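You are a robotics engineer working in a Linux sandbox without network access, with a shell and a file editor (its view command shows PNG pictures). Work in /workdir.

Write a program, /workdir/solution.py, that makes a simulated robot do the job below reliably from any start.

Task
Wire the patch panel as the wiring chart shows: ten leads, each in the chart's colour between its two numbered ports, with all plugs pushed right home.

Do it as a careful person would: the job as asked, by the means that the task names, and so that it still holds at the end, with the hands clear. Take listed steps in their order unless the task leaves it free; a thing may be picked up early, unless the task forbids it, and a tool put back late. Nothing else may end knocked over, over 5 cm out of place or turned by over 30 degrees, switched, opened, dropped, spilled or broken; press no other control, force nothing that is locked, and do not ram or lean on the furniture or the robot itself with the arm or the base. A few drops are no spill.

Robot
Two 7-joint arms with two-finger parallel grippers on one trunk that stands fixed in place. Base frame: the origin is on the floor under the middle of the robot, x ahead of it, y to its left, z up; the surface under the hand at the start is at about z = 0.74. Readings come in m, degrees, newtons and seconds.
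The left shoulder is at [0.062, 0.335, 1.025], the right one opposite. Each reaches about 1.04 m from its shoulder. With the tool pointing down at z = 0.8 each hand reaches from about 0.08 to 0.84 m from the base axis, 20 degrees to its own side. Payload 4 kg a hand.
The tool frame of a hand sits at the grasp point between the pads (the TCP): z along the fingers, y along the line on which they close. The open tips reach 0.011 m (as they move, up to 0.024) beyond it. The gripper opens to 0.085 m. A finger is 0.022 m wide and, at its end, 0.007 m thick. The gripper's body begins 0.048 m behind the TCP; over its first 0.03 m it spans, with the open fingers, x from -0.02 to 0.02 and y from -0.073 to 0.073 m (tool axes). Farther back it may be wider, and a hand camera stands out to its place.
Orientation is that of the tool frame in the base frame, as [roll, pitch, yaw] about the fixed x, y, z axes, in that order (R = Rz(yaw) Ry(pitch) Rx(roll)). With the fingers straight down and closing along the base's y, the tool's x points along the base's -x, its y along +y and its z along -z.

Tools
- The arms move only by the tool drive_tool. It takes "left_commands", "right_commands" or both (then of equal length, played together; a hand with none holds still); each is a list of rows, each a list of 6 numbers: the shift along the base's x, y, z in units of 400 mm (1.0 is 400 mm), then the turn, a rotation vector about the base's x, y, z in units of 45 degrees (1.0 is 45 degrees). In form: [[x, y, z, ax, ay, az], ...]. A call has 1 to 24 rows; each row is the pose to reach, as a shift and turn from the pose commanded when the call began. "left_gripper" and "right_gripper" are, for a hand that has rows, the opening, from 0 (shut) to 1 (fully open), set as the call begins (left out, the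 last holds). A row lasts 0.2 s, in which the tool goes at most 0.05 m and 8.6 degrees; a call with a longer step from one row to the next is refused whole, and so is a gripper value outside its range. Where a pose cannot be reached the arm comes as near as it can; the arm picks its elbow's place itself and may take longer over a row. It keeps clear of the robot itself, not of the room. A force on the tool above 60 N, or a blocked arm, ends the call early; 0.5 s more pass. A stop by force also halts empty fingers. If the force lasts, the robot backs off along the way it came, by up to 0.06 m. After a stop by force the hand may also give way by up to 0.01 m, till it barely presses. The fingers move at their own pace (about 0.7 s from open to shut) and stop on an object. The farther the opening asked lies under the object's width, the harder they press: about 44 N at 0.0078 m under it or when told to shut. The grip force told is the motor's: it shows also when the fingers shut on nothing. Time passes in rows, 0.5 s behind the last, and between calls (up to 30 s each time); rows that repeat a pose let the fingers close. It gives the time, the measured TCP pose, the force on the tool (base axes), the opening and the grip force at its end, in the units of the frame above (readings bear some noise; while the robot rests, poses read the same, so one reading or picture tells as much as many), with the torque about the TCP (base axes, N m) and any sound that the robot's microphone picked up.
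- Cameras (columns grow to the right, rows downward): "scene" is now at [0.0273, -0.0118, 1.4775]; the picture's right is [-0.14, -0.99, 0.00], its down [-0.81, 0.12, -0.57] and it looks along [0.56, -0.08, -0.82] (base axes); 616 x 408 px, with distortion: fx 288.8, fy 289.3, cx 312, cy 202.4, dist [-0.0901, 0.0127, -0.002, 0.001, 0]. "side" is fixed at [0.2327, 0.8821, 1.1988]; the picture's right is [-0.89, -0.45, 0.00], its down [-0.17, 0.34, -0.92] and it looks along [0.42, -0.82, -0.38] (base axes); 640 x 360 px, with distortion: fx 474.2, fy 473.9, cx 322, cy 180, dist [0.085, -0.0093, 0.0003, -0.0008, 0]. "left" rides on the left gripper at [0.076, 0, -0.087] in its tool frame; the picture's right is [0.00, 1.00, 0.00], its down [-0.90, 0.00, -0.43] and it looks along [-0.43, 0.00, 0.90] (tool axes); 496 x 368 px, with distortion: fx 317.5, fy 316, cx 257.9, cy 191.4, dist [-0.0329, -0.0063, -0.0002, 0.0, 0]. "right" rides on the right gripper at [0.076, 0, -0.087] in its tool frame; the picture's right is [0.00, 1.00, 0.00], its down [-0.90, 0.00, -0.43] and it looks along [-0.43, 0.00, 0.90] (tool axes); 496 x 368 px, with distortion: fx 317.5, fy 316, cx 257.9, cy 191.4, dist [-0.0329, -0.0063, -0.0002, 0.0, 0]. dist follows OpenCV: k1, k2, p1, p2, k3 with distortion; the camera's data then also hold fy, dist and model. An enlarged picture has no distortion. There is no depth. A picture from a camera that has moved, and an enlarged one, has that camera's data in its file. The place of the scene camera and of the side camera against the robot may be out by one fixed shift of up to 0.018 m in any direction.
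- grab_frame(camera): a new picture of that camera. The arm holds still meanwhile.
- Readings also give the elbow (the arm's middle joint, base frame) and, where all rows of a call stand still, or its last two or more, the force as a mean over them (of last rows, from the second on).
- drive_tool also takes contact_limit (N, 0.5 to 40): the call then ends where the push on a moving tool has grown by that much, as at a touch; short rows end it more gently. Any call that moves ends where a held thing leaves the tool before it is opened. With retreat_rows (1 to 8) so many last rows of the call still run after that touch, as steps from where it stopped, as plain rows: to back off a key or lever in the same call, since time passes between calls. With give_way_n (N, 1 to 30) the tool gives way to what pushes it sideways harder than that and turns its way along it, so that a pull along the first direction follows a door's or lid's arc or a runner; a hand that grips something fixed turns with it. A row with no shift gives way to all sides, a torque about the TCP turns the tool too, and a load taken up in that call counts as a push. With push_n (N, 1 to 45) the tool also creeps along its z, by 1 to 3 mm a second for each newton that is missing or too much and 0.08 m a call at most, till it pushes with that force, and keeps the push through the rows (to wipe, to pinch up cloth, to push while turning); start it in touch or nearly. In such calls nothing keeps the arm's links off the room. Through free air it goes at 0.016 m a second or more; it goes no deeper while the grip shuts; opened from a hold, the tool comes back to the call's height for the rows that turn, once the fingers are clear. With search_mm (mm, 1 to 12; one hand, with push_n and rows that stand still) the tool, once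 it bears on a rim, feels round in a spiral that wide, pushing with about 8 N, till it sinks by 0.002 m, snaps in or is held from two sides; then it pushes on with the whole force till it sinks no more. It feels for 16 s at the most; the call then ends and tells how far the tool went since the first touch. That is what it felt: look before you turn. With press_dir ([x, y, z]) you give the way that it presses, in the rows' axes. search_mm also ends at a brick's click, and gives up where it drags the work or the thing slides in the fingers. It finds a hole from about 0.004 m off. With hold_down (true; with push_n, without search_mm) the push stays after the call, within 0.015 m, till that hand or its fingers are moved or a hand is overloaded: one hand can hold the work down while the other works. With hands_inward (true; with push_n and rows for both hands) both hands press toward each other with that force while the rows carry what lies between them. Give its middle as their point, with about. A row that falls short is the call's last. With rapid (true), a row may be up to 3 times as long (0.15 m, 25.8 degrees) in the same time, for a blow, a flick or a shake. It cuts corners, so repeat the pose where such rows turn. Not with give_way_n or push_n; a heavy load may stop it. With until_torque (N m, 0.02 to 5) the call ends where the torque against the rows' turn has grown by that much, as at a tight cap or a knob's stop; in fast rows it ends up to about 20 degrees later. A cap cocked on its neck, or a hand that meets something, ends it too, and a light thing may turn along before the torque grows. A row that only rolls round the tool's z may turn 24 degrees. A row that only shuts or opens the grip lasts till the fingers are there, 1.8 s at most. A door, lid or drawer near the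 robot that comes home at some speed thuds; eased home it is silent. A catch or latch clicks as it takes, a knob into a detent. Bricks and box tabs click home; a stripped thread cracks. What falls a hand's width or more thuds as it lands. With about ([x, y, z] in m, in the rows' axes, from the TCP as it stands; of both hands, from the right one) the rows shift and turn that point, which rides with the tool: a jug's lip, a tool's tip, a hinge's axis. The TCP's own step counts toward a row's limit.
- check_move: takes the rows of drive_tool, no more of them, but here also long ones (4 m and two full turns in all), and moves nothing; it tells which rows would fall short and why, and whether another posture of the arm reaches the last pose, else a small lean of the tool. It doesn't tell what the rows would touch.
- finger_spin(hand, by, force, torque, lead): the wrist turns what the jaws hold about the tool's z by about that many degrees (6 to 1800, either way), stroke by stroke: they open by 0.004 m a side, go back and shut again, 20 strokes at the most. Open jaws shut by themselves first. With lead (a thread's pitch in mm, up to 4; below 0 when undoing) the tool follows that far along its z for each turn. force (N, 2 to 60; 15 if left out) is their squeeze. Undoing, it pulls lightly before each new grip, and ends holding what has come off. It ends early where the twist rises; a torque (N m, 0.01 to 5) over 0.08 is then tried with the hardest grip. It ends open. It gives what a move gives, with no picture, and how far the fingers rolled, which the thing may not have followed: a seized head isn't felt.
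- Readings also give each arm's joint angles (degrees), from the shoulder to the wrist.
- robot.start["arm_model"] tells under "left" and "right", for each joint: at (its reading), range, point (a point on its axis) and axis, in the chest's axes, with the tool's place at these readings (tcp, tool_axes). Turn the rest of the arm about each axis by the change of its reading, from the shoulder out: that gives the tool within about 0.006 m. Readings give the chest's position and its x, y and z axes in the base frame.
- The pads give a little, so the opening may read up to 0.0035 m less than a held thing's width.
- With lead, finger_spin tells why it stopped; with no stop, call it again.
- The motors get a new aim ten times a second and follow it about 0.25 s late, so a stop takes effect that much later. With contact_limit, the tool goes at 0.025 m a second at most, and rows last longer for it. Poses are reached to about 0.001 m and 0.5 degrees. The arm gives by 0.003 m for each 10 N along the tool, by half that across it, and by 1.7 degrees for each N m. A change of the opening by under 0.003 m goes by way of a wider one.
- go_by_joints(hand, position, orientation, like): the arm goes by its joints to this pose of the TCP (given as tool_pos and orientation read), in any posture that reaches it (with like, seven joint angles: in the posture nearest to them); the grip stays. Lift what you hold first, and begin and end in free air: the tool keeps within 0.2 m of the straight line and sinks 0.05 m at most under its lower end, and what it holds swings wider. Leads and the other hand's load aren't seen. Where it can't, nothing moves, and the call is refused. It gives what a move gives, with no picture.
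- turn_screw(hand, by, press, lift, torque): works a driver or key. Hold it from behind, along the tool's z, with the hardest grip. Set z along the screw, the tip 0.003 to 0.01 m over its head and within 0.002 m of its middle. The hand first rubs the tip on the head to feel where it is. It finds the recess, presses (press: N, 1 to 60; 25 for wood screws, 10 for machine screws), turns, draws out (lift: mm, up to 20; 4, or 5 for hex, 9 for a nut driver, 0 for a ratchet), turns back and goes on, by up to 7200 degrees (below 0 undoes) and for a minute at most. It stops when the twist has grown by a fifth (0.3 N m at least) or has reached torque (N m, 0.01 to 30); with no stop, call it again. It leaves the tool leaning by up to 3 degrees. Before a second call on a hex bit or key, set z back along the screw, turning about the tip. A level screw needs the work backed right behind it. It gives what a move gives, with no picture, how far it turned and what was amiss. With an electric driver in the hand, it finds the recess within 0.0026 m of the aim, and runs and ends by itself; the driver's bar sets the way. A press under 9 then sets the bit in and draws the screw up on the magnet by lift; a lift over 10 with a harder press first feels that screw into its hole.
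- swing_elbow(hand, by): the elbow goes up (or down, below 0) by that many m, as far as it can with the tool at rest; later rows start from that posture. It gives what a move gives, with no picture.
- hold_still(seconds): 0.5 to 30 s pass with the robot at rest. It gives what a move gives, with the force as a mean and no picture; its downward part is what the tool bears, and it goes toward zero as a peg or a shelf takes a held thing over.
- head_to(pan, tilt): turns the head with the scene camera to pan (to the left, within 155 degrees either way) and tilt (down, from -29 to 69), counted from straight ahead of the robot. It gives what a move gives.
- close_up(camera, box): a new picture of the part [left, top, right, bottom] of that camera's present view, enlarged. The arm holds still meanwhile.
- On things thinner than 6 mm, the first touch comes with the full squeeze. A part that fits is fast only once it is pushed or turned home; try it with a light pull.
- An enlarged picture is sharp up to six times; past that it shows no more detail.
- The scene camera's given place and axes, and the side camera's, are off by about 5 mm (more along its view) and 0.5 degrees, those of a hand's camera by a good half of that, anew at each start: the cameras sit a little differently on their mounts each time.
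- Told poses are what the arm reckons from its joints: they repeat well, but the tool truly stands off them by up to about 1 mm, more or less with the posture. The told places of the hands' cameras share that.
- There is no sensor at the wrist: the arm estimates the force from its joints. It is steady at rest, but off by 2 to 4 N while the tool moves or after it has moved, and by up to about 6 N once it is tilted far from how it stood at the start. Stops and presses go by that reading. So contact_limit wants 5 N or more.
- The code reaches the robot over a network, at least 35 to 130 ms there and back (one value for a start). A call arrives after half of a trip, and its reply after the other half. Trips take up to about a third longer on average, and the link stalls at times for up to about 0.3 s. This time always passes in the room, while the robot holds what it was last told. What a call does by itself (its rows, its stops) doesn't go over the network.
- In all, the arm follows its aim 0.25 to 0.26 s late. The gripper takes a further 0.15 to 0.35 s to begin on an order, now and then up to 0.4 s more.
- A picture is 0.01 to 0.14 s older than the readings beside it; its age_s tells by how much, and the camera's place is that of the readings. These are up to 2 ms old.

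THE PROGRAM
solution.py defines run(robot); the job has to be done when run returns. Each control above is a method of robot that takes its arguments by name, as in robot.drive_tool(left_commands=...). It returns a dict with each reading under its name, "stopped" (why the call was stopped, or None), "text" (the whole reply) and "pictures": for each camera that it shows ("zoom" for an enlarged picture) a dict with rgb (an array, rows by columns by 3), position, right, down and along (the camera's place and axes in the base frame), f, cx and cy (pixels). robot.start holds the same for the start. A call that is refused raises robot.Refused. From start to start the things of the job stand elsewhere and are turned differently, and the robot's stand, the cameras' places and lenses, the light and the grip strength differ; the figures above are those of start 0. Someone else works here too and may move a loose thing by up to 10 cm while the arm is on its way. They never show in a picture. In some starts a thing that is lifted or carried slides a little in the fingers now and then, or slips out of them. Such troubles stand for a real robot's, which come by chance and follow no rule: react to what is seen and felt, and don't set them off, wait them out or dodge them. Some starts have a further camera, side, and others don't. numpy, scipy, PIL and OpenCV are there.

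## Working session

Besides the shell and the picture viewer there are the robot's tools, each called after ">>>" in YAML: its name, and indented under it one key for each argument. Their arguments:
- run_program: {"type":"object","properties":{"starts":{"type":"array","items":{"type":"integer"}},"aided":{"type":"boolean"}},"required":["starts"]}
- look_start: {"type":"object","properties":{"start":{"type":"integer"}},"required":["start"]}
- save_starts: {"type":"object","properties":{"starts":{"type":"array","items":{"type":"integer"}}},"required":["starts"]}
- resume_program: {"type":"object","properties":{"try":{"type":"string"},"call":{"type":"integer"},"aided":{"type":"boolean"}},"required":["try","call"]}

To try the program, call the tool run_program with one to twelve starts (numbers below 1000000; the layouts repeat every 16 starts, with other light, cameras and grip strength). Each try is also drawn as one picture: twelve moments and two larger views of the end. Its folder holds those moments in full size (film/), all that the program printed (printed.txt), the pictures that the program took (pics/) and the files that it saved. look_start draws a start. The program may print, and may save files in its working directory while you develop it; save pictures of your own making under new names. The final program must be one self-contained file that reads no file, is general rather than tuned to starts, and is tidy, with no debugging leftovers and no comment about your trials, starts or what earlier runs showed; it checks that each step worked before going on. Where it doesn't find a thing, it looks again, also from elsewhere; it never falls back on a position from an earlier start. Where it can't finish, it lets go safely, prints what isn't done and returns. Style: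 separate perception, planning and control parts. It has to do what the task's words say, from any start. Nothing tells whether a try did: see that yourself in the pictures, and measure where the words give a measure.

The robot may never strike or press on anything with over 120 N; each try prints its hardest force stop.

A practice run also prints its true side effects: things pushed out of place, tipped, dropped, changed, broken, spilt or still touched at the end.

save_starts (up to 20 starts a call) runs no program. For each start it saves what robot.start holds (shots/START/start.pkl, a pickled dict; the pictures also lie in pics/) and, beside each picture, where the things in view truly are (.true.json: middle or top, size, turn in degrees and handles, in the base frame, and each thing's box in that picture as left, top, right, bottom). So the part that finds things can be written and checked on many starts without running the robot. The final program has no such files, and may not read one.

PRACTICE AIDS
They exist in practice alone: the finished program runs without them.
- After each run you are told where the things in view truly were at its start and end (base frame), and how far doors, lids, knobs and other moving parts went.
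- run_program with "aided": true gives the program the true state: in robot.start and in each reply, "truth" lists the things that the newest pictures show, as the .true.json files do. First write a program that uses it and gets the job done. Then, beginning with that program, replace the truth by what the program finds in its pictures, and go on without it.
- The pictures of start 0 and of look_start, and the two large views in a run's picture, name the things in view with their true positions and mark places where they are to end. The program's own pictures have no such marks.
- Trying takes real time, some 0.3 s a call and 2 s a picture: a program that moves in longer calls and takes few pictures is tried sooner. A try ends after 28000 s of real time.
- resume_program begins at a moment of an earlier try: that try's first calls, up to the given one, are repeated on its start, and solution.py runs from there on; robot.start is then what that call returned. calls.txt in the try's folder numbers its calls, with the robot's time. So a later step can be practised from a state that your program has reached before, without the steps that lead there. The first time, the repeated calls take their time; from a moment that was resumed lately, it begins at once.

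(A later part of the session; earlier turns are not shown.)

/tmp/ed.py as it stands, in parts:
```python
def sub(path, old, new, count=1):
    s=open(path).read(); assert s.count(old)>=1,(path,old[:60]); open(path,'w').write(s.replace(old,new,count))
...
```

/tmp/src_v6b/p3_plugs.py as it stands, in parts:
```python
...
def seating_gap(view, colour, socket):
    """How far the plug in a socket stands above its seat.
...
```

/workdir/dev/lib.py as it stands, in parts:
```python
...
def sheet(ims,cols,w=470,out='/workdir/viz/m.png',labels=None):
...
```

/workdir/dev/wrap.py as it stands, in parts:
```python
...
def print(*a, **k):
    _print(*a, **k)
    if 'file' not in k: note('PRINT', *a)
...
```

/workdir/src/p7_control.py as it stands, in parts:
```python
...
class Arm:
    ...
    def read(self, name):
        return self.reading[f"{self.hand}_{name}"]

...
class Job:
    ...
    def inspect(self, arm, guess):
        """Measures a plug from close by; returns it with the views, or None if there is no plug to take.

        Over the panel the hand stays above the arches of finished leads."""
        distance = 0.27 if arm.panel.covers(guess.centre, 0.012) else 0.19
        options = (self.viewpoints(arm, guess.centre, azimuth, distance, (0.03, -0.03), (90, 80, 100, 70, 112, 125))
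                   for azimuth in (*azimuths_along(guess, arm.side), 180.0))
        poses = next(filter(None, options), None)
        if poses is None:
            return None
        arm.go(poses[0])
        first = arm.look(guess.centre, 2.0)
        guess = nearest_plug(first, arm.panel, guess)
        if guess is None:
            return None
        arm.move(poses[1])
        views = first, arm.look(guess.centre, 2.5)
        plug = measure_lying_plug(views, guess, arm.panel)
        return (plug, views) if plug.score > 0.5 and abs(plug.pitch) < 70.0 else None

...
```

```bash
cd /workdir; cat > /tmp/e.py <<'E'
exec(open('/workdir/dev/ed.py').read())
sub('src/p7_control.py','abs(plug.pitch) < 70.0','-45.0 < plug.pitch < 70.0')
E
python3 /tmp/e.py; dev/build.sh final; python3 dev/tidy.py; python3 -m pyflakes solution.py 2>&1 | head; grep -n -i -E "note\(|open\(|truth|debug|trial|TODO|pickle" solution.py; cat src/p2_view.py
```

```text
1667 solution.py
longest 120 [] False False
python3.13: No module named pyflakes
# ======================================================================================
# Perception
# ======================================================================================

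class View:
    """A picture and its camera. `trim` corrects the camera's mounting: a shift and a turn."""

    def __init__(self, picture, trim=np.zeros(6)):
        self.picture = picture
        self.rgb = picture["rgb"]
        axes = np.column_stack([picture[name] for name in ("right", "down", "along")])
        self.origin = np.asarray(picture["position"]) + axes @ trim[:3]
        self.axes = axes @ Rotation.from_rotvec(trim[3:]).as_matrix()
        self.focal = np.array([picture["f"], picture.get("fy", picture["f"])])
        self.middle = np.array([picture["cx"], picture["cy"]])
        self.size = np.array(self.rgb.shape[1::-1])
        self.ground = backdrop(self.rgb[::4, ::4])

    def project(self, points):
        local = (np.asarray(points) - self.origin) @ self.axes
        depth = np.maximum(local[..., 2], 0.4 * np.linalg.norm(local, axis=-1))
        x, y = local[..., 0] / depth, local[..., 1] / depth
        if self.picture.get("dist") is not None:
            k1, k2, p1, p2, k3 = self.picture["dist"]
            r2 = x * x + y * y
            gain = 1 + r2 * (k1 + r2 * (k2 + r2 * k3))
            x, y = (x * gain + 2 * p1 * x * y + p2 * (r2 + 2 * x * x),
                    y * gain + 2 * p2 * x * y + p1 * (r2 + 2 * y * y))
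        return np.stack([x, y], -1) * self.focal + self.middle

    def sample(self, points):
        """The colours at a grid of points, and which of the points are in the picture."""
        pixels = self.project(points).astype(np.float32)
        colours = cv2.remap(self.rgb.astype(np.float32), pixels, None, cv2.INTER_LINEAR,
                            borderMode=cv2.BORDER_REPLICATE)
        return colours, np.all((pixels >= 0) & (pixels <= self.size - 1), axis=-1)

    def ray(self, pixel):
        """The direction of a pixel of an enlarged picture, which has no distortion."""
        return self.axes @ np.append((pixel - self.middle) / self.focal, 1.0)

    def scale_at(self, point):
        """Pixels to a metre at this point."""
        return self.focal[0] / ((point - self.origin) @ self.axes[:, 2])


def plane_grid(centre, down, right, height, width, step):
    """Points on a plane, as rows along `down` and columns along `right`."""
    rows, columns = (np.arange(-round(span / step / 2), round(span / step / 2) + 1) * step
                     for span in (height, width))
    return centre + rows[:, None, None] * down + columns[None, :, None] * right


def level_grid(centre, depth, width, step, yaw=0.0):
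    """A level grid as the robot would draw it: ahead is up and left is left."""
    return plane_grid(centre, -heading(yaw), -heading(yaw + 90.0), depth, width, step)


def chroma_of(rgb):
    logs = np.log(np.asarray(rgb, np.float32) + 8.0)
    return np.stack([logs[..., 0] - logs[..., 1], logs[..., 2] - logs[..., 1]], -1)


def backdrop(rgb):
    """The colour of the well-lit surface that fills most of these pixels."""
    value = rgb.max(-1)
    low, high = np.percentile(value, [55, 85])
    return np.median(rgb[(value >= low) & (value <= high)], axis=0)


def colour_mask(rgb, colour, ground):
    """How surely each pixel has a lead's colour, from 0 to 1, against a backdrop of the colour `ground`.

    A shadow is nearly as dark as a black lead, but it keeps the backdrop's tint."""
    chroma = chroma_of(rgb)
    if colour == "black":
        limit = 0.42 + 0.3 * ramp(np.linalg.norm(chroma - chroma_of(ground), axis=-1), 0.05, 0.14)
        dark = ramp(rgb.max(-1) / (ground.max(-1) + 1.0), limit + 0.08, limit - 0.08)
        return dark * ramp(np.linalg.norm(chroma, axis=-1), 0.40, 0.25)
    pure = np.array(CHROMA[colour], np.float32)
    share = chroma @ pure / (pure @ pure)
    stray = np.abs(chroma @ np.array([pure[1], -pure[0]])) / (pure @ pure)
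    return ramp(share, 0.33, 0.58) * ramp(stray / np.maximum(share, 0.1), 0.75, 0.55)


# ---- the panel ----------------------------------------------------------------------

def find_panel(view, around, spread, step):
    """The panel within `spread` of a point, by the pattern of its sockets; None if it isn't seen."""
    pattern = level_grid(np.zeros(3), ROW_GAP + 0.03, PORTS * PORT_PITCH, step)
    gaps = np.linalg.norm(pattern[:, :, None] - Panel(np.zeros(3), 0.0).sockets(), axis=-1).min(-1)
    template = ramp(gaps, SOCKET_RADIUS - step, SOCKET_RADIUS + step).astype(np.float32)
    around = np.array([around[0], around[1], TABLE_Z + PANEL_HEIGHT])
    best, panel = 0.55, None
    for yaw in np.arange(-20.0, 20.1, 1.0):
        grid = level_grid(around, ROW_GAP + 0.03 + 2 * spread[0], PORTS * PORT_PITCH + 2 * spread[1], step, yaw)
        grey = view.sample(grid)[0].mean(-1)
        _, score, _, (column, row) = cv2.minMaxLoc(cv2.matchTemplate(grey, template, cv2.TM_CCOEFF_NORMED))
        if score > best:
            best, panel = score, Panel(grid[row + template.shape[0] // 2, column + template.shape[1] // 2], yaw)
    return panel


def socket_pixel(view, socket):
    """The pixel of the middle of the dark disc near `socket`; None if no whole disc is there."""
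    step = 0.0002
    for _ in range(3):
        grid = level_grid(socket, 0.023, 0.023, step)
        colours, seen = view.sample(grid)
        if not seen.all():
            return None
        grey = colours.mean(-1)
        dark = (grey < np.percentile(grey, [10, 85]).mean()).astype(np.uint8)
        outlines = cv2.findContours(dark, cv2.RETR_EXTERNAL, cv2.CHAIN_APPROX_NONE)[0]
        if not outlines:
            return None
        outline = max(outlines, key=cv2.contourArea)
        moments = cv2.moments(outline)
        if moments["m00"] < 100:
            return None
        middle = np.array([moments["m10"], moments["m01"]]) / moments["m00"]
        socket = grid[0, 0] - step * np.array([middle[1], middle[0], 0.0])
    radii = np.linalg.norm(outline[:, 0] - middle, axis=1) * step
    if abs(radii.mean() - SOCKET_RADIUS) > 0.0008 or radii.std() > 0.0005:
        return None
    return view.project(socket)


def count_off_ports(view, panel):
    """The panel, shifted along its rows to where every port has a socket; None if there is no such place."""
    for ports in (0, -1, 1, -2, 2):
        shifted = Panel(panel.point(0.0, ports * PORT_PITCH), panel.yaw)
        if sum(socket_pixel(view, socket) is None for socket in shifted.sockets()) < 2:
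            return shifted
    return None


def calibrate(pictures, panel, trim):
    """Fits the panel's pose and a hand camera's mounting to the sockets in that camera's pictures.

    Returns both, and how many sockets each picture showed."""
    sightings = []
    for picture in pictures:
        view = View(picture, trim)
        pixels = {index: socket_pixel(view, socket) for index, socket in enumerate(panel.sockets())}
        indices = [index for index, pixel in pixels.items() if pixel is not None]
        sightings.append((picture, indices, np.array([pixels[index] for index in indices]).reshape(-1, 2)))

    def misfit(x):
        sockets = Panel(x[:3], np.degrees(x[3])).sockets()
        terms = [[(x[2] - TABLE_Z - PANEL_HEIGHT) / 0.001], x[4:7] / 0.003, x[7:10] / 0.005, x[10:] / 0.0004]
        for (picture, indices, pixels), arm_error in zip(sightings, x[10:].reshape(-1, 3)):
            errors = (View(picture, x[4:10]).project(sockets[indices] + arm_error) - pixels).ravel() / 0.2
            terms.append(errors / np.sqrt(np.sqrt(1 + (errors / 2) ** 2)))
        return np.concatenate(terms)

    guess = np.r_[panel.centre, np.radians(panel.yaw), trim, np.zeros(3 * len(pictures))]
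    x = least_squares(misfit, guess, x_scale=0.001).x
    return Panel(x[:3], np.degrees(x[3])), x[4:10], [len(indices) for _, indices, _ in sightings]


# ---- the chart ----------------------------------------------------------------------

def chart_plane(panel):
    """The middle of the chart that leans back behind the panel, and its downward direction."""
    down = -heading(panel.yaw, -CHART_LEAN)
    return panel.point(0.125, 0.0, -PANEL_HEIGHT) - down * 0.145, down


def find_dots(rgb, paper):
    """The middles of the chart's port marks: discs and rings with bare paper round them."""
    blank = (rgb.min(-1) > 0.82 * paper.min(-1)).astype(np.uint8)
    _, labels, stats, _ = cv2.connectedComponentsWithStats(blank, connectivity=4)
    ink = ((blank == 0) | (stats[labels, cv2.CC_STAT_AREA] < 300)).astype(np.uint8)
    depth = cv2.distanceTransform(ink, cv2.DIST_L2, cv2.DIST_MASK_PRECISE)
    circle = np.array([heading(angle)[:2] for angle in range(0, 360, 10)])
    dots = []
    for dot in cv2.connectedComponentsWithStats((depth > 5.0).astype(np.uint8))[3][1:]:
        radius = depth[round(dot[1]), round(dot[0])]
        ring = (dot + circle * (radius + 3.0)).astype(np.float32)[None]
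        if radius > 6.0 and cv2.remap(ink, ring, None, cv2.INTER_NEAREST, borderValue=1).mean() < 0.3:
            dots.append(dot)
    return np.array(dots)


def dot_rows(dots):
    """The rows of twelve evenly spaced points among `dots`, from the top down."""
    rows = []
    for first in dots:
        for last in dots:
            span = last - first
            if span[0] < 220 or abs(span[1]) > 0.25 * span[0]:
                continue
            gaps = np.linalg.norm(np.linspace(first, last, PORTS)[:, None] - dots, axis=-1)
            if gaps.min(1).max() < 0.25 * span[0] / (PORTS - 1):
                rows.append(dots[gaps.argmin(1)])
    return sorted(rows, key=lambda row: row[:, 1].mean())


def read_chart(view, panel):
    """The chart's links; None unless the picture shows all of them beyond doubt."""
    middle, down = chart_plane(panel)
    rgb = view.sample(plane_grid(middle, down, -heading(panel.yaw + 90.0), 0.30, 0.52, 0.001))[0]
    paper = cv2.blur(cv2.morphologyEx(cv2.blur(rgb, (7, 7)), cv2.MORPH_CLOSE, np.ones((41, 41))), (21, 21))
    rows = dot_rows(find_dots(rgb, paper))
    if len(rows) != 2:
        return None
    masks = {colour: colour_mask(rgb, colour, paper) for colour in COLOURS}

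    def along(mask, start, end):
        pixels = np.linspace(start, end, 40).astype(np.float32)[None]
        return cv2.remap(mask.astype(np.float32), pixels, None, cv2.INTER_LINEAR).mean()

    def colour_at(dot):
        shares = {colour: along(mask, dot - [3, 0], dot + [3, 0]) for colour, mask in masks.items()}
        return max(shares, key=shares.get) if max(shares.values()) > 0.5 else None

    tops, bottoms = ([(port, dot, colour_at(dot)) for port, dot in enumerate(row, 1)] for row in rows)
    links = []
    for port, dot, colour in tops:
        ends = [(along(masks[colour], dot, end), other) for other, end, same in bottoms if colour and same == colour]
        if ends and max(ends)[0] > 0.6:
            links.append(Link(colour, (max(ends)[1], port)))
    return links if len(links) == len({link.ports[FIXTURE] for link in links}) == LEADS else None
```

```bash
cd /workdir; sed -n 75,186p src/p3_plugs.py; sed -n 216,270p src/p3_plugs.py
```

```text
        while best.max() > 0.68 and len(plugs) < 6:
            cell = np.unravel_index(best.argmax(), best.shape)
            plug = Plug(colour, self.grid[cell], heading(azimuths[index[cell]]), float(best[cell]))
            offsets = self.grid - plug.centre
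            best[(np.abs(offsets @ plug.axis) < 0.03) & (np.abs(offsets @ np.cross(UP, plug.axis)) < 0.01)] = 0.0
            plugs.append(plug)
        return plugs


def outline_distance(view, pixels, plug, start, end, radii):
    """Pixels' distances, in metres and negative inside, from the outline of a round part of a plug."""
    angles = np.linspace(0.0, 2 * np.pi, 24, endpoint=False)
    first = unit(np.cross(plug.axis, plug.centre - view.origin))
    ring = np.outer(np.cos(angles), first) + np.outer(np.sin(angles), np.cross(plug.axis, first))
    rims = [view.project(plug.centre + plug.axis * at + ring * radius) for at, radius in zip((start, end), radii)]
    sides = np.array([rims[1][0] - rims[0][0], rims[0][12] - rims[1][12]]) @ [[0, 1], [-1, 0]]
    sides /= np.linalg.norm(sides, axis=1, keepdims=True) + 1e-9
    normals = np.vstack([np.column_stack([np.cos(angles), np.sin(angles)]), sides, -sides])
    reach = (np.vstack(rims) @ normals.T).max(0)
    return (pixels @ normals.T - reach).max(1) / view.scale_at(plug.centre)


def plug_distance(view, pixels, plug):
    half = BODY_LENGTH / 2
    return np.minimum(outline_distance(view, pixels, plug, half, -half, (BODY_RADIUS, BODY_RADIUS)),
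                      outline_distance(view, pixels, plug, -half, -half - RELIEF_LENGTH, RELIEF_RADII))


class Silhouette:
    """The pixels round a plug's supposed outline in one view, to compare other poses with."""

    def __init__(self, view, plug, blur):
        self.view, self.blur = view, blur
        scale = view.scale_at(plug.centre)
        stride = max(1, int(0.6 * blur * scale))
        span = np.arange(-0.034 * scale, 0.034 * scale, stride)
        pixels = np.round(view.project(plug.centre) + np.stack(np.meshgrid(span, span), -1).reshape(-1, 2))
        pixels = pixels[np.all((pixels >= 0) & (pixels < view.size), axis=1)]
        half = BODY_LENGTH / 2
        cable = -half - RELIEF_LENGTH
        keep = np.abs(plug_distance(view, pixels, plug)) < 3 * blur + 0.0005
        keep &= outline_distance(view, pixels, plug, cable + 0.001, cable - 0.012, (0.0045, 0.009)) > 0
        if plug.colour == "black":
            pin = outline_distance(view, pixels, plug, half, half + PIN_LENGTH, (0.0025, 0.0025))
            keep &= (pin > 0) | (plug_distance(view, pixels, plug) < -0.0005)
        self.pixels = pixels[keep]
        columns, rows = self.pixels.astype(int).T
        mask = colour_mask(view.rgb, plug.colour, view.ground).astype(np.float32)
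        self.shares = cv2.GaussianBlur(mask, (0, 0), 0.5 * blur * scale)[rows, columns]
        self.weight = stride / scale / blur

    def misfit(self, plug):
        inside = 0.5 - 0.5 * np.tanh(plug_distance(self.view, self.pixels, plug) / (0.6 * self.blur))
        return (inside - self.shares) * self.weight

    def agreement(self, plug):
        """Near 1 where the picture shows the plug's colour inside this outline and not outside it."""
        inside = plug_distance(self.view, self.pixels, plug) < 0
        if min(inside.sum(), (~inside).sum()) < 20:
            return 0.0
        return self.shares[inside].mean() - self.shares[~inside].mean()


def fit_plug(views, guess, panel):
    """The plug near `guess` whose outline best matches the views, searched from coarse to fine."""
    scales = np.array([0.001, 0.001, 0.001, 3.0, 3.0])

    def misfit(steps, start, shapes):
        x = start + (steps - 1.0) * scales
        plug = Plug(guess.colour, x[:3], heading(x[3], x[4]))
        gap = (plug.lowest() - panel.ground_z(start[:3])) / 0.001
        resting = [1.5 * gap if gap < 0 else 0.5 * np.arcsinh(3 * gap), x[4] / 200.0]
        return np.concatenate([shape.misfit(plug) for shape in shapes] + [resting])

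    plug = guess
    for blur in (0.003, 0.0015, 0.0007, 0.0005):
        start = np.r_[plug.centre, plug.azimuth, plug.pitch]
        shapes = [Silhouette(view, plug, blur) for view in views]
        steps = least_squares(misfit, np.ones(5), diff_step=0.02, max_nfev=15, args=(start, shapes)).x
        x = start + (steps - 1.0) * scales
        plug = Plug(guess.colour, x[:3], heading(x[3], x[4]))
    plug.score = min(Silhouette(view, plug, 0.0005).agreement(plug) for view in views)
    return plug


def nearest_plug(view, panel, guess):
    """The plug in a view that is most like `guess`, laid on the surface under it; None if there is none."""
    plugs = TableMap(view, panel, guess.centre, (0.16, 0.16), panel.covers(guess.centre)).plugs(guess.colour)
    return min(plugs, key=lambda plug: np.linalg.norm(plug.centre - guess.centre) - 0.01 * plug.axis @ guess.axis,
               default=None)


def measure_lying_plug(views, guess, panel):
    """A plug's pose from two views, given the place where the first shows it on its surface.

    It may lie flat, stand on its pin with the cable holding its rear up, or hang by the cable."""
    back = views[0].origin - guess.centre
    starts = [(0.0, 0.0), (0.009, 25.0)]
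    other = nearest_plug(views[1], panel, guess)
    if other is not None:
        rays = np.column_stack([back / back[2], other.centre - views[1].origin])
        rise = np.linalg.lstsq(rays, other.centre - guess.centre, rcond=None)[0][0]
        starts += [(np.clip(rise, -0.05, 0.06), pitch) for pitch in (10.0, 45.0)]
    fits = []
    for rise, pitch in starts:
        start = Plug(guess.colour, guess.centre + back * rise / back[2], heading(guess.azimuth, pitch))
        fits.append(fit_plug(views, start, panel))
        if fits[-1].score > 0.8:
            break
    return max(fits, key=lambda plug: plug.score)




def measure_held_plug(view, pose, expected):
    """The pose in the tool frame of the plug between the fingers, which may have slid from `expected`.

    Its front end is dark against the panel and its rear rim catches the light. The score is the
    contrast of the clearer of the two."""
    def build(x):
        return Plug(expected.colour, expected.centre + x[:3], turn([0, 1, 0], x[3]) @ expected.axis).moved(*pose)

    def misfit(x, pixels, weights):
        errors = (view.project([build(x).face, build(x).rear]) - pixels) * weights[:, None]
        return np.r_[errors.ravel(), x[:3] / 0.004, x[3] / 8.0]

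    x = np.zeros(4)
    for reach in (0.009, 0.003):
        plug = build(x)
        rims = [find_rim(view, plug.colour, end, plug.axis, RIM_RADIUS, dark, (0.002, reach))
                for end, dark in ((plug.face, True), (plug.rear, False))]
        pixels, contrasts = (np.array(column) for column in zip(*rims))
        x = least_squares(misfit, x, x_scale=[0.001, 0.001, 0.001, 1.0], args=(pixels, 0.5 * (contrasts > 1.2))).x
    held = build(x).seen_from(*pose)
    held.score = contrasts.max()
    return held


def socket_state(view, colour, socket):
    """What a slanting view shows of a socket: "filled" with a plug of this colour, "empty" or "hidden"."""
    body = view.sample(plane_grid(socket + UP * 0.015, -UP, view.axes[:, 0], 0.01, 0.01, 0.0005))[0]
    shares = {each: colour_mask(body, each, view.ground).mean() for each in COLOURS}
    return "filled" if shares[colour] >= 0.3 else "empty" if sum(shares.values()) < 0.5 else "hidden"


def seating_gap(view, colour, socket):
    """How far the plug in a socket stands above its seat.

    Infinite if the socket is seen to be empty, and None if cables hide it."""
    pixel, contrast = find_rim(view, colour, socket, -UP, SOCKET_RADIUS, True, (0.003, 0.003))
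    foot = view.origin + view.ray(pixel) * (socket - view.origin)[2] / view.ray(pixel)[2] if contrast > 1.2 else socket
    state = socket_state(view, colour, foot)
    if state != "filled":
        return np.inf if state == "empty" else None

    def gap_at(edge, reach, clear):
        pixel, contrast = find_rim(view, colour, foot + UP * (edge + 0.005), -UP, RIM_RADIUS, False, (reach, 0.006))
        ray = view.ray(pixel)
        height = (view.origin + ray * ((foot - view.origin)[:2] @ ray[:2]) / (ray[:2] @ ray[:2]) - foot)[2]
        return max(height - edge, 0.0) if contrast > clear else None

    # The lower edge tells more exactly than the rear rim, but a black plug's is lost against the socket.
    return gap_at(BODY_LENGTH, 0.002, 0.4) if colour == "black" else gap_at(0.0, 0.0005, 1.0)
```

```bash
cd /workdir; rm -rf /tmp/src_v6; cp -r src /tmp/src_v6; cp solution.py /tmp/sol_v6.py; md5sum solution.py
```

```text
7a42652240978a597e39db54d4f2997d  solution.py
```

>>> run_program:
  starts: [401,402,403,404,405,407,409,410,412,413,414,415]

```text
start 401: the program ran to its end; ended at 1114 s after 663 calls; force stops 0; side effects: none; picture: runs/026_start401/film.png
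truly, at the start (base frame, m): red patch lead middle [0.553, -0.12, 0.743]; red plug middle [0.699, -0.122, 0.746], turned -94.0 degrees; red plug middle [0.408, -0.101, 0.746], turned -94.0 degrees; blue patch lead middle [0.622, 0.474, 0.743]; blue plug middle [0.767, 0.456, 0.746], turned -94.0 degrees; blue plug middle [0.476, 0.475, 0.746], turned -94.0 degrees; yellow patch lead middle [0.595, -0.334, 0.743]; yellow plug middle [0.74, -0.32, 0.746], turned -88.0 degrees; yellow plug middle [0.449, -0.332, 0.746], turned -88.0 degrees; black patch lead middle [0.557, 0.364, 0.743]; black plug middle [0.704, 0.36, 0.746], turned -88.0 degrees; black plug middle [0.412, 0.351, 0.746], turned -88.0 degrees; green patch lead middle [0.588, -0.223, 0.743]; green plug middle [0.734, -0.216, 0.746], turned -90.0 degrees; green plug middle [0.442, -0.215, 0.746], turned -90.0 degrees; red patch lead middle [0.659, 0.575, 0.743]
truly, at the end (base frame, m): red patch lead middle [0.578, 0.126, 0.864]; red plug middle [0.533, 0.114, 0.797], turned -123.0 degrees; red plug middle [0.623, 0.082, 0.797], turned -23.0 degrees; blue patch lead middle [0.584, 0.222, 0.854]; blue plug middle [0.533, 0.242, 0.797], turned 61.0 degrees; blue plug middle [0.623, 0.274, 0.797], turned -162.0 degrees; yellow patch lead middle [0.582, 0.2, 0.868]; yellow plug middle [0.533, 0.21, 0.797], turned 69.0 degrees; yellow plug middle [0.623, 0.242, 0.797], turned 147.0 degrees; black patch lead middle [0.587, 0.139, 0.845]; black plug middle [0.533, 0.178, 0.797], turned 63.0 degrees; black plug middle [0.623, 0.178, 0.797], turned -161.0 degrees; green patch lead middle [0.584, 0.024, 0.852]; green plug middle [0.533, -0.014, 0.797], turned 120.0 degrees; green plug middle [0.623, -0.014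, 0.797], turned -18.0 degrees; red patch lead middle [0.591, 0.252, 0.85]
All ten leads are wired and pushed home.

start 402: the program ran to its end; ended at 1054 s after 643 calls; force stops 0; side effects: none; picture: runs/026_start402/film.png
truly, at the start (base frame, m): red patch lead middle [0.535, -0.177, 0.743]; red plug middle [0.68, -0.162, 0.746], turned -92.0 degrees; red plug middle [0.39, -0.169, 0.746], turned -97.0 degrees; blue patch lead middle [0.541, 0.423, 0.743]; blue plug middle [0.687, 0.409, 0.746], turned -93.0 degrees; blue plug middle [0.395, 0.422, 0.746], turned -93.0 degrees; yellow patch lead middle [0.556, -0.341, 0.743]; yellow plug middle [0.702, -0.336, 0.746], turned -91.0 degrees; yellow plug middle [0.41, -0.33, 0.746], turned -91.0 degrees; black patch lead middle [0.605, 0.373, 0.743]; black plug middle [0.751, 0.374, 0.746], turned -89.0 degrees; black plug middle [0.461, 0.358, 0.746], turned -93.0 degrees; green patch lead middle [0.501, -0.266, 0.743]; green plug middle [0.647, -0.254, 0.746], turned -88.0 degrees; green plug middle [0.355, -0.262, 0.746], turned -88.0 degrees; red patch lead middle [0.554, 0.52, 0.743]
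truly, at the end (base frame, m): red patch lead middle [0.533, 0.084, 0.825]; red plug middle [0.483, 0.064, 0.797], turned 124.0 degrees; red plug middle [0.573, 0.032, 0.797], turned -19.0 degrees; blue patch lead middle [0.534, 0.172, 0.855]; blue plug middle [0.483, 0.192, 0.797], turned 61.0 degrees; blue plug middle [0.573, 0.224, 0.797], turned -161.0 degrees; yellow patch lead middle [0.531, -0.055, 0.846]; yellow plug middle [0.483, -0.096, 0.797], turned 118.0 degrees; yellow plug middle [0.573, -0.096, 0.797], turned -19.0 degrees; black patch lead middle [0.536, 0.09, 0.844]; black plug middle [0.483, 0.128, 0.797], turned 80.0 degrees; black plug middle [0.573, 0.128, 0.797], turned -161.0 degrees; green patch lead middle [0.533, -0.026, 0.852]; green plug middle [0.483, -0.064, 0.797], turned 122.0 degrees; green plug middle [0.573, -0.064, 0.797], turned -22.0 degrees; red patch lead middle [0.541, 0.204, 0.853]
All ten leads are wired and pushed home.

start 403: the program ran to its end; ended at 1126 s after 680 calls; force stops 0; side effects: none; picture: runs/026_start403/film.png
truly, at the start (base frame, m): red patch lead middle [0.518, -0.152, 0.743]; red plug middle [0.662, -0.176, 0.746], turned -102.0 degrees; red plug middle [0.381, -0.104, 0.746], turned -109.0 degrees; blue patch lead middle [0.563, 0.426, 0.743]; blue plug middle [0.708, 0.409, 0.746], turned -93.0 degrees; blue plug middle [0.417, 0.426, 0.746], turned -93.0 degrees; yellow patch lead middle [0.554, -0.352, 0.743]; yellow plug middle [0.7, -0.355, 0.746], turned -94.0 degrees; yellow plug middle [0.409, -0.333, 0.746], turned -94.0 degrees; black patch lead middle [0.584, 0.348, 0.743]; black plug middle [0.729, 0.335, 0.746], turned -92.0 degrees; black plug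 middle [0.438, 0.34, 0.746], turned -87.0 degrees; green patch lead middle [0.605, -0.278, 0.743]; green plug middle [0.751, -0.264, 0.746], turned -88.0 degrees; green plug middle [0.459, -0.276, 0.746], turned -88.0 degrees; red patch lead middle [0.581, 0.549, 0.743]
truly, at the end (base frame, m): red patch lead middle [0.531, 0.08, 0.86]; red plug middle [0.483, 0.064, 0.797], turned -179.0 degrees; red plug middle [0.573, 0.032, 0.797], turned -22.0 degrees; blue patch lead middle [0.534, 0.014, 0.865]; blue plug middle [0.483, 0.0, 0.797], turned 118.0 degrees; blue plug middle [0.573, -0.032, 0.797], turned 18.0 degrees; yellow patch lead middle [0.534, 0.149, 0.867]; yellow plug middle [0.483, 0.16, 0.797], turned 56.0 degrees; yellow plug middle [0.573, 0.192, 0.797], turned 162.0 degrees; black patch lead middle [0.537, 0.089, 0.846]; black plug middle [0.483, 0.128, 0.797], turned 65.0 degrees; black plug middle [0.573, 0.128, 0.797], turned -164.0 degrees; green patch lead middle [0.533, -0.027, 0.853]; green plug middle [0.483, -0.064, 0.797], turned 122.0 degrees; green plug middle [0.573, -0.064, 0.797], turned -22.0 degrees; red patch lead middle [0.54, 0.203, 0.851]
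All ten leads are wired and pushed home.

start 404: the program ran to its end; ended at 1067 s after 656 calls; force stops 0; side effects: none; picture: runs/026_start404/film.png
truly, at the start (base frame, m): red patch lead middle [0.632, -0.128, 0.743]; red plug middle [0.778, -0.127, 0.746], turned -93.0 degrees; red plug middle [0.487, -0.112, 0.746], turned -93.0 degrees; blue patch lead middle [0.628, 0.526, 0.745]; blue plug middle [0.775, 0.529, 0.746], turned 84.0 degrees; blue plug middle [0.482, 0.515, 0.746], turned 102.0 degrees; yellow patch lead middle [0.622, -0.338, 0.743]; yellow plug middle [0.765, -0.369, 0.746], turned -106.0 degrees; yellow plug middle [0.484, -0.291, 0.746], turned -106.0 degrees; black patch lead middle [0.568, 0.389, 0.743]; black plug middle [0.714, 0.384, 0.746], turned -89.0 degrees; black plug middle [0.423, 0.377, 0.746], turned -89.0 degrees; green patch lead middle [0.578, -0.208, 0.743]; green plug middle [0.724, -0.204, 0.746], turned -92.0 degrees; green plug middle [0.432, -0.195, 0.746], turned -92.0 degrees; red patch lead middle [0.585, 0.569, 0.743]
truly, at the end (base frame, m): red patch lead middle [0.584, 0.131, 0.858]; red plug middle [0.533, 0.114, 0.797], turned -178.0 degrees; red plug middle [0.623, 0.082, 0.797], turned -29.0 degrees; blue patch lead middle [0.584, 0.229, 0.862]; blue plug middle [0.533, 0.242, 0.797], turned -159.0 degrees; blue plug middle [0.623, 0.274, 0.797], turned 36.0 degrees; yellow patch lead middle [0.577, 0.202, 0.87]; yellow plug middle [0.533, 0.21, 0.797], turned 59.0 degrees; yellow plug middle [0.623, 0.242, 0.797], turned 149.0 degrees; black patch lead middle [0.587, 0.139, 0.845]; black plug middle [0.533, 0.178, 0.797], turned 68.0 degrees; black plug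 middle [0.623, 0.178, 0.797], turned -161.0 degrees; green patch lead middle [0.583, 0.023, 0.853]; green plug middle [0.533, -0.014, 0.797], turned 122.0 degrees; green plug middle [0.623, -0.014, 0.797], turned -17.0 degrees; red patch lead middle [0.591, 0.254, 0.854]
All ten leads are wired and pushed home.

start 405: the program ran to its end; ended at 1096 s after 663 calls; force stops 0; side effects: none; picture: runs/026_start405/film.png
truly, at the start (base frame, m): red patch lead middle [0.558, -0.136, 0.743]; red plug middle [0.704, -0.127, 0.746], turned -90.0 degrees; red plug middle [0.412, -0.128, 0.746], turned -90.0 degrees; blue patch lead middle [0.515, 0.48, 0.743]; blue plug middle [0.661, 0.47, 0.746], turned -91.0 degrees; blue plug middle [0.369, 0.474, 0.746], turned -91.0 degrees; yellow patch lead middle [0.571, -0.321, 0.743]; yellow plug middle [0.717, -0.323, 0.746], turned -94.0 degrees; yellow plug middle [0.426, -0.303, 0.746], turned -94.0 degrees; black patch lead middle [0.523, 0.383, 0.743]; black plug middle [0.669, 0.391, 0.746], turned -84.0 degrees; black plug middle [0.379, 0.358, 0.746], turned -83.0 degrees; green patch lead middle [0.595, -0.251, 0.743]; green plug middle [0.738, -0.281, 0.746], turned -104.0 degrees; green plug middle [0.454, -0.21, 0.746], turned -99.0 degrees; red patch lead middle [0.593, 0.569, 0.743]
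truly, at the end (base frame, m): red patch lead middle [0.535, 0.132, 0.856]; red plug middle [0.483, 0.114, 0.797], turned 178.0 degrees; red plug middle [0.573, 0.082, 0.797], turned -21.0 degrees; blue patch lead middle [0.537, 0.067, 0.859]; blue plug middle [0.483, 0.05, 0.797], turned 122.0 degrees; blue plug middle [0.573, 0.018, 0.797], turned 0.0 degrees; yellow patch lead middle [0.534, 0.199, 0.867]; yellow plug middle [0.483, 0.21, 0.797], turned 55.0 degrees; yellow plug middle [0.573, 0.242, 0.797], turned 163.0 degrees; black patch lead middle [0.538, 0.139, 0.845]; black plug middle [0.483, 0.178, 0.797], turned 64.0 degrees; black plug middle [0.573, 0.178, 0.797], turned -162.0 degrees; green patch lead middle [0.533, 0.024, 0.853]; green plug middle [0.483, -0.014, 0.797], turned 125.0 degrees; green plug middle [0.573, -0.014, 0.797], turned -20.0 degrees; red patch lead middle [0.54, 0.253, 0.851]
All ten leads are wired and pushed home.

start 407: the program ran to its end; ended at 1043 s after 648 calls; force stops 0; side effects: none; picture: runs/026_start407/film.png
truly, at the start (base frame, m): red patch lead middle [0.598, -0.215, 0.743]; red plug middle [0.744, -0.21, 0.746], turned -91.0 degrees; red plug middle [0.452, -0.203, 0.746], turned -91.0 degrees; blue patch lead middle [0.636, 0.389, 0.743]; blue plug middle [0.782, 0.374, 0.746], turned -92.0 degrees; blue plug middle [0.49, 0.388, 0.746], turned -92.0 degrees; yellow patch lead middle [0.541, -0.424, 0.743]; yellow plug middle [0.687, -0.431, 0.746], turned -96.0 degrees; yellow plug middle [0.397, -0.402, 0.746], turned -96.0 degrees; black patch lead middle [0.556, 0.278, 0.743]; black plug middle [0.702, 0.291, 0.746], turned -82.0 degrees; black plug middle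 [0.413, 0.249, 0.746], turned -82.0 degrees; green patch lead middle [0.621, -0.323, 0.743]; green plug middle [0.767, -0.317, 0.746], turned -91.0 degrees; green plug middle [0.475, -0.313, 0.746], turned -91.0 degrees; red patch lead middle [0.62, 0.491, 0.743]
truly, at the end (base frame, m): red patch lead middle [0.58, 0.027, 0.863]; red plug middle [0.533, 0.014, 0.797], turned -138.0 degrees; red plug middle [0.623, -0.018, 0.797], turned -22.0 degrees; blue patch lead middle [0.584, 0.122, 0.855]; blue plug middle [0.533, 0.142, 0.797], turned 59.0 degrees; blue plug middle [0.623, 0.174, 0.797], turned -166.0 degrees; yellow patch lead middle [0.582, 0.099, 0.868]; yellow plug middle [0.533, 0.11, 0.797], turned 67.0 degrees; yellow plug middle [0.623, 0.142, 0.797], turned 149.0 degrees; black patch lead middle [0.587, 0.039, 0.846]; black plug middle [0.533, 0.078, 0.797], turned 64.0 degrees; black plug middle [0.623, 0.078, 0.797], turned -161.0 degrees; green patch lead middle [0.583, -0.077, 0.854]; green plug middle [0.533, -0.114, 0.797], turned 111.0 degrees; green plug middle [0.623, -0.114, 0.797], turned -7.0 degrees; red patch lead middle [0.59, 0.153, 0.852]
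All ten leads are wired and pushed home.

start 409: the program ran to its end; ended at 1114 s after 678 calls; force stops 0; side effects: none; picture: runs/026_start409/film.png
truly, at the start (base frame, m): red patch lead middle [0.601, -0.164, 0.743]; red plug middle [0.746, -0.175, 0.746], turned -98.0 degrees; red plug middle [0.457, -0.137, 0.746], turned -98.0 degrees; blue patch lead middle [0.558, 0.434, 0.743]; blue plug middle [0.704, 0.425, 0.746], turned -91.0 degrees; blue plug middle [0.412, 0.428, 0.746], turned -91.0 degrees; yellow patch lead middle [0.659, -0.376, 0.743]; yellow plug middle [0.805, -0.371, 0.746], turned -91.0 degrees; yellow plug middle [0.513, -0.365, 0.746], turned -91.0 degrees; black patch lead middle [0.629, 0.345, 0.743]; black plug middle [0.775, 0.341, 0.746], turned -88.0 degrees; black plug middle [0.483, 0.332, 0.746], turned -88.0 degrees; green patch lead middle [0.639, -0.296, 0.743]; green plug middle [0.784, -0.316, 0.746], turned -101.0 degrees; green plug middle [0.497, -0.26, 0.746], turned -101.0 degrees; red patch lead middle [0.635, 0.529, 0.743]
truly, at the end (base frame, m): red patch lead middle [0.584, 0.083, 0.855]; red plug middle [0.533, 0.064, 0.797], turned -180.0 degrees; red plug middle [0.623, 0.032, 0.797], turned -22.0 degrees; blue patch lead middle [0.581, 0.011, 0.867]; blue plug middle [0.533, 0.0, 0.797], turned 121.0 degrees; blue plug middle [0.623, -0.032, 0.797], turned 16.0 degrees; yellow patch lead middle [0.583, 0.149, 0.867]; yellow plug middle [0.533, 0.16, 0.797], turned 68.0 degrees; yellow plug middle [0.623, 0.192, 0.797], turned 156.0 degrees; black patch lead middle [0.584, 0.088, 0.839]; black plug middle [0.533, 0.128, 0.797], turned 69.0 degrees; black plug middle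 [0.623, 0.128, 0.797], turned -164.0 degrees; green patch lead middle [0.583, -0.027, 0.855]; green plug middle [0.533, -0.064, 0.797], turned 126.0 degrees; green plug middle [0.623, -0.064, 0.797], turned -19.0 degrees; red patch lead middle [0.59, 0.203, 0.852]
All ten leads are wired and pushed home.

start 410: the program ran to its end; ended at 1052 s after 644 calls; force stops 0; side effects: none; picture: runs/026_start410/film.png
truly, at the start (base frame, m): red patch lead middle [0.605, -0.109, 0.743]; red plug middle [0.751, -0.098, 0.746], turned -89.0 degrees; red plug middle [0.459, -0.102, 0.746], turned -89.0 degrees; blue patch lead middle [0.594, 0.473, 0.743]; blue plug middle [0.74, 0.46, 0.746], turned -92.0 degrees; blue plug middle [0.448, 0.47, 0.746], turned -92.0 degrees; yellow patch lead middle [0.606, -0.331, 0.743]; yellow plug middle [0.752, -0.341, 0.746], turned -97.0 degrees; yellow plug middle [0.462, -0.306, 0.746], turned -97.0 degrees; black patch lead middle [0.64, 0.379, 0.743]; black plug middle [0.786, 0.377, 0.746], turned -87.0 degrees; black plug middle [0.495, 0.364, 0.746], turned -87.0 degrees; green patch lead middle [0.638, -0.142, 0.743]; green plug middle [0.784, -0.134, 0.746], turned -90.0 degrees; green plug middle [0.492, -0.134, 0.746], turned -90.0 degrees; red patch lead middle [0.684, 0.596, 0.743]
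truly, at the end (base frame, m): red patch lead middle [0.63, 0.124, 0.866]; red plug middle [0.583, 0.114, 0.797], turned -122.0 degrees; red plug middle [0.673, 0.082, 0.797], turned -17.0 degrees; blue patch lead middle [0.613, 0.051, 0.868]; blue plug middle [0.583, 0.05, 0.797], turned 126.0 degrees; blue plug middle [0.673, 0.018, 0.797], turned 2.0 degrees; yellow patch lead middle [0.633, 0.199, 0.867]; yellow plug middle [0.583, 0.21, 0.797], turned 58.0 degrees; yellow plug middle [0.673, 0.242, 0.797], turned 157.0 degrees; black patch lead middle [0.634, 0.138, 0.835]; black plug middle [0.583, 0.178, 0.797], turned 68.0 degrees; black plug middle [0.673, 0.178, 0.797], turned -162.0 degrees; green patch lead middle [0.63, 0.02, 0.859]; green plug middle [0.583, -0.014, 0.797], turned 122.0 degrees; green plug middle [0.673, -0.014, 0.797], turned -17.0 degrees; red patch lead middle [0.641, 0.253, 0.851]
All ten leads are wired and pushed home.

start 412: the program ran to its end; ended at 1073 s after 651 calls; force stops 0; side effects: none; picture: runs/026_start412/film.png
truly, at the start (base frame, m): red patch lead middle [0.513, -0.075, 0.743]; red plug middle [0.659, -0.065, 0.746], turned -89.0 degrees; red plug middle [0.367, -0.068, 0.746], turned -89.0 degrees; blue patch lead middle [0.497, 0.526, 0.743]; blue plug middle [0.644, 0.525, 0.746], turned -87.0 degrees; blue plug middle [0.352, 0.51, 0.746], turned -87.0 degrees; yellow patch lead middle [0.563, -0.256, 0.743]; yellow plug middle [0.709, -0.259, 0.746], turned -94.0 degrees; yellow plug middle [0.418, -0.236, 0.746], turned -95.0 degrees; black patch lead middle [0.509, 0.404, 0.743]; black plug middle [0.654, 0.423, 0.746], turned -79.0 degrees; black plug middle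 [0.367, 0.368, 0.746], turned -79.0 degrees; green patch lead middle [0.538, -0.165, 0.743]; green plug middle [0.684, -0.167, 0.746], turned -94.0 degrees; green plug middle [0.393, -0.146, 0.746], turned -94.0 degrees; red patch lead middle [0.609, 0.639, 0.743]
truly, at the end (base frame, m): red patch lead middle [0.534, 0.181, 0.859]; red plug middle [0.483, 0.164, 0.797], turned -178.0 degrees; red plug middle [0.573, 0.132, 0.797], turned -23.0 degrees; blue patch lead middle [0.542, 0.274, 0.854]; blue plug middle [0.483, 0.292, 0.797], turned 57.0 degrees; blue plug middle [0.573, 0.324, 0.797], turned -161.0 degrees; yellow patch lead middle [0.53, 0.045, 0.845]; yellow plug middle [0.483, 0.004, 0.797], turned 120.0 degrees; yellow plug middle [0.573, 0.004, 0.797], turned -23.0 degrees; black patch lead middle [0.537, 0.189, 0.845]; black plug middle [0.483, 0.228, 0.797], turned 57.0 degrees; black plug middle [0.573, 0.228, 0.797], turned -158.0 degrees; green patch lead middle [0.533, 0.073, 0.853]; green plug middle [0.483, 0.036, 0.797], turned 124.0 degrees; green plug middle [0.573, 0.036, 0.797], turned -20.0 degrees; red patch lead middle [0.542, 0.304, 0.851]
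All ten leads are wired and pushed home.

start 413: the program ran to its end; ended at 1042 s after 642 calls; force stops 0; side effects: none; picture: runs/026_start413/film.png
truly, at the start (base frame, m): red patch lead middle [0.562, -0.126, 0.743]; red plug middle [0.708, -0.11, 0.746], turned -87.0 degrees; red plug middle [0.416, -0.124, 0.746], turned -87.0 degrees; blue patch lead middle [0.525, 0.478, 0.743]; blue plug middle [0.671, 0.469, 0.746], turned -90.0 degrees; blue plug middle [0.379, 0.47, 0.746], turned -90.0 degrees; yellow patch lead middle [0.508, -0.321, 0.743]; yellow plug middle [0.649, -0.284, 0.746], turned -78.0 degrees; yellow plug middle [0.364, -0.344, 0.746], turned -78.0 degrees; black patch lead middle [0.487, 0.38, 0.743]; black plug middle [0.633, 0.386, 0.746], turned -84.0 degrees; black plug middle [0.343, 0.357, 0.746], turned -84.0 degrees; green patch lead middle [0.5, -0.212, 0.743]; green plug middle [0.646, -0.199, 0.746], turned -88.0 degrees; green plug middle [0.354, -0.209, 0.746], turned -88.0 degrees; red patch lead middle [0.607, 0.545, 0.743]
truly, at the end (base frame, m): red patch lead middle [0.527, 0.126, 0.864]; red plug middle [0.483, 0.114, 0.797], turned -120.0 degrees; red plug middle [0.573, 0.082, 0.797], turned -21.0 degrees; blue patch lead middle [0.538, 0.068, 0.858]; blue plug middle [0.483, 0.05, 0.797], turned 122.0 degrees; blue plug middle [0.573, 0.018, 0.797], turned 0.0 degrees; yellow patch lead middle [0.53, -0.005, 0.846]; yellow plug middle [0.483, -0.046, 0.797], turned 138.0 degrees; yellow plug middle [0.573, -0.046, 0.797], turned -23.0 degrees; black patch lead middle [0.537, 0.139, 0.846]; black plug middle [0.483, 0.178, 0.797], turned 68.0 degrees; black plug middle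 [0.573, 0.178, 0.797], turned -163.0 degrees; green patch lead middle [0.533, 0.024, 0.852]; green plug middle [0.483, -0.014, 0.797], turned 115.0 degrees; green plug middle [0.573, -0.014, 0.797], turned -11.0 degrees; red patch lead middle [0.541, 0.253, 0.852]
All ten leads are wired and pushed home.

start 414: the program ran to its end; ended at 1082 s after 663 calls; force stops 0; side effects: none; picture: runs/026_start414/film.png
truly, at the start (base frame, m): red patch lead middle [0.537, -0.079, 0.743]; red plug middle [0.683, -0.072, 0.746], turned -91.0 degrees; red plug middle [0.391, -0.069, 0.746], turned -91.0 degrees; blue patch lead middle [0.641, 0.504, 0.743]; blue plug middle [0.786, 0.482, 0.746], turned -95.0 degrees; blue plug middle [0.495, 0.51, 0.746], turned -95.0 degrees; yellow patch lead middle [0.557, -0.282, 0.743]; yellow plug middle [0.699, -0.25, 0.746], turned -81.0 degrees; yellow plug middle [0.411, -0.298, 0.746], turned -81.0 degrees; black patch lead middle [0.605, 0.405, 0.744]; black plug middle [0.751, 0.407, 0.746], turned -86.0 degrees; black plug middle [0.46, 0.385, 0.746], turned -85.0 degrees; green patch lead middle [0.577, -0.17, 0.743]; green plug middle [0.724, -0.167, 0.746], turned -92.0 degrees; green plug middle [0.432, -0.157, 0.746], turned -92.0 degrees; red patch lead middle [0.623, 0.65, 0.743]
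truly, at the end (base frame, m): red patch lead middle [0.577, 0.174, 0.866]; red plug middle [0.533, 0.164, 0.798], turned -117.0 degrees; red plug middle [0.623, 0.132, 0.797], turned -21.0 degrees; blue patch lead middle [0.588, 0.118, 0.859]; blue plug middle [0.533, 0.1, 0.797], turned 128.0 degrees; blue plug middle [0.623, 0.068, 0.797], turned 0.0 degrees; yellow patch lead middle [0.586, 0.044, 0.848]; yellow plug middle [0.533, 0.004, 0.797], turned 129.0 degrees; yellow plug middle [0.623, 0.004, 0.797], turned -19.0 degrees; black patch lead middle [0.587, 0.189, 0.846]; black plug middle [0.533, 0.228, 0.797], turned 60.0 degrees; black plug middle [0.623, 0.228, 0.797], turned -160.0 degrees; green patch lead middle [0.584, 0.075, 0.852]; green plug middle [0.533, 0.036, 0.797], turned 123.0 degrees; green plug middle [0.623, 0.036, 0.797], turned -22.0 degrees; red patch lead middle [0.59, 0.303, 0.853]
All ten leads are wired and pushed home.

start 415: the program ran to its end; ended at 1064 s after 646 calls; force stops 0; side effects: none; picture: runs/026_start415/film.png
truly, at the start (base frame, m): red patch lead middle [0.566, -0.08, 0.743]; red plug middle [0.712, -0.076, 0.746], turned -92.0 degrees; red plug middle [0.421, -0.066, 0.746], turned -92.0 degrees; blue patch lead middle [0.655, 0.513, 0.743]; blue plug middle [0.799, 0.488, 0.746], turned -97.0 degrees; blue plug middle [0.509, 0.522, 0.746], turned -97.0 degrees; yellow patch lead middle [0.535, -0.293, 0.743]; yellow plug middle [0.677, -0.328, 0.746], turned -107.0 degrees; yellow plug middle [0.398, -0.243, 0.746], turned -107.0 degrees; black patch lead middle [0.655, 0.455, 0.743]; black plug middle [0.8, 0.441, 0.746], turned -95.0 degrees; black plug middle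 [0.509, 0.46, 0.746], turned -102.0 degrees; green patch lead middle [0.662, -0.145, 0.744]; green plug middle [0.802, -0.099, 0.746], turned -79.0 degrees; green plug middle [0.528, -0.204, 0.749], turned -58.0 degrees; red patch lead middle [0.653, 0.605, 0.743]
truly, at the end (base frame, m): red patch lead middle [0.584, 0.181, 0.858]; red plug middle [0.533, 0.164, 0.797], turned 178.0 degrees; red plug middle [0.623, 0.132, 0.797], turned -22.0 degrees; blue patch lead middle [0.585, 0.115, 0.863]; blue plug middle [0.533, 0.1, 0.797], turned 126.0 degrees; blue plug middle [0.623, 0.068, 0.797], turned 3.0 degrees; yellow patch lead middle [0.581, 0.251, 0.869]; yellow plug middle [0.533, 0.26, 0.797], turned 71.0 degrees; yellow plug middle [0.623, 0.292, 0.797], turned 146.0 degrees; black patch lead middle [0.585, 0.188, 0.845]; black plug middle [0.533, 0.228, 0.797], turned 47.0 degrees; black plug middle [0.623, 0.228, 0.797], turned -170.0 degrees; green patch lead middle [0.582, 0.066, 0.861]; green plug middle [0.533, 0.036, 0.797], turned -26.0 degrees; green plug middle [0.623, 0.036, 0.797], turned 145.0 degrees; red patch lead middle [0.591, 0.304, 0.852]
All ten leads are wired and pushed home.
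```

```bash
cd /workdir; cat > /tmp/a.py <<'E'
exec(open('/workdir/dev/lib.py').read())
from collections import Counter
c=Counter()
for f in sorted(glob.glob('runs/02[45]_start*/*seating_gap.pkl')):
    d=pickle.load(open(f,'rb'))
    for t in d['truth'] or []:
        if t['name'].endswith('plug') and 0.795<t['centre'][2]<0.803: c[round(t['centre'][2],4)]+=1
print(sorted(c.items())); print(d['truth'][1])
ims=[];lab=[]
for R in sorted(glob.glob('runs/026_start*')):
    f=sorted(glob.glob(R+'/pics/*.png'))[-1]; ims.append(cv2.imread(f)); lab.append(R[-3:])
sheet(ims[:6],2,w=800,labels=lab[:6],out='viz/e1.png'); sheet(ims[6:],2,w=800,labels=lab[6:],out='viz/e2.png')
E
python3 /tmp/a.py; ls runs/026_start414; ls runs/026_start414/film
```

```text
[(0.797, 2716), (0.802, 4)]
{'name': 'red plug', 'centre': [0.533, 0.164, 0.797], 'size': [0.012, 0.012, 0.052], 'yaw': -152.0, 'tilt': 0, 'foot_top_z': [0.771, 0.823]}
calls.txt
film
film.png
pics
printed.txt
solution.py
00_0s.png
01_46s.png
02_88s.png
03_127s.png
04_182s.png
05_257s.png
06_404s.png
07_567s.png
08_739s.png
09_868s.png
10_1020s.png
11_1082s.png
```

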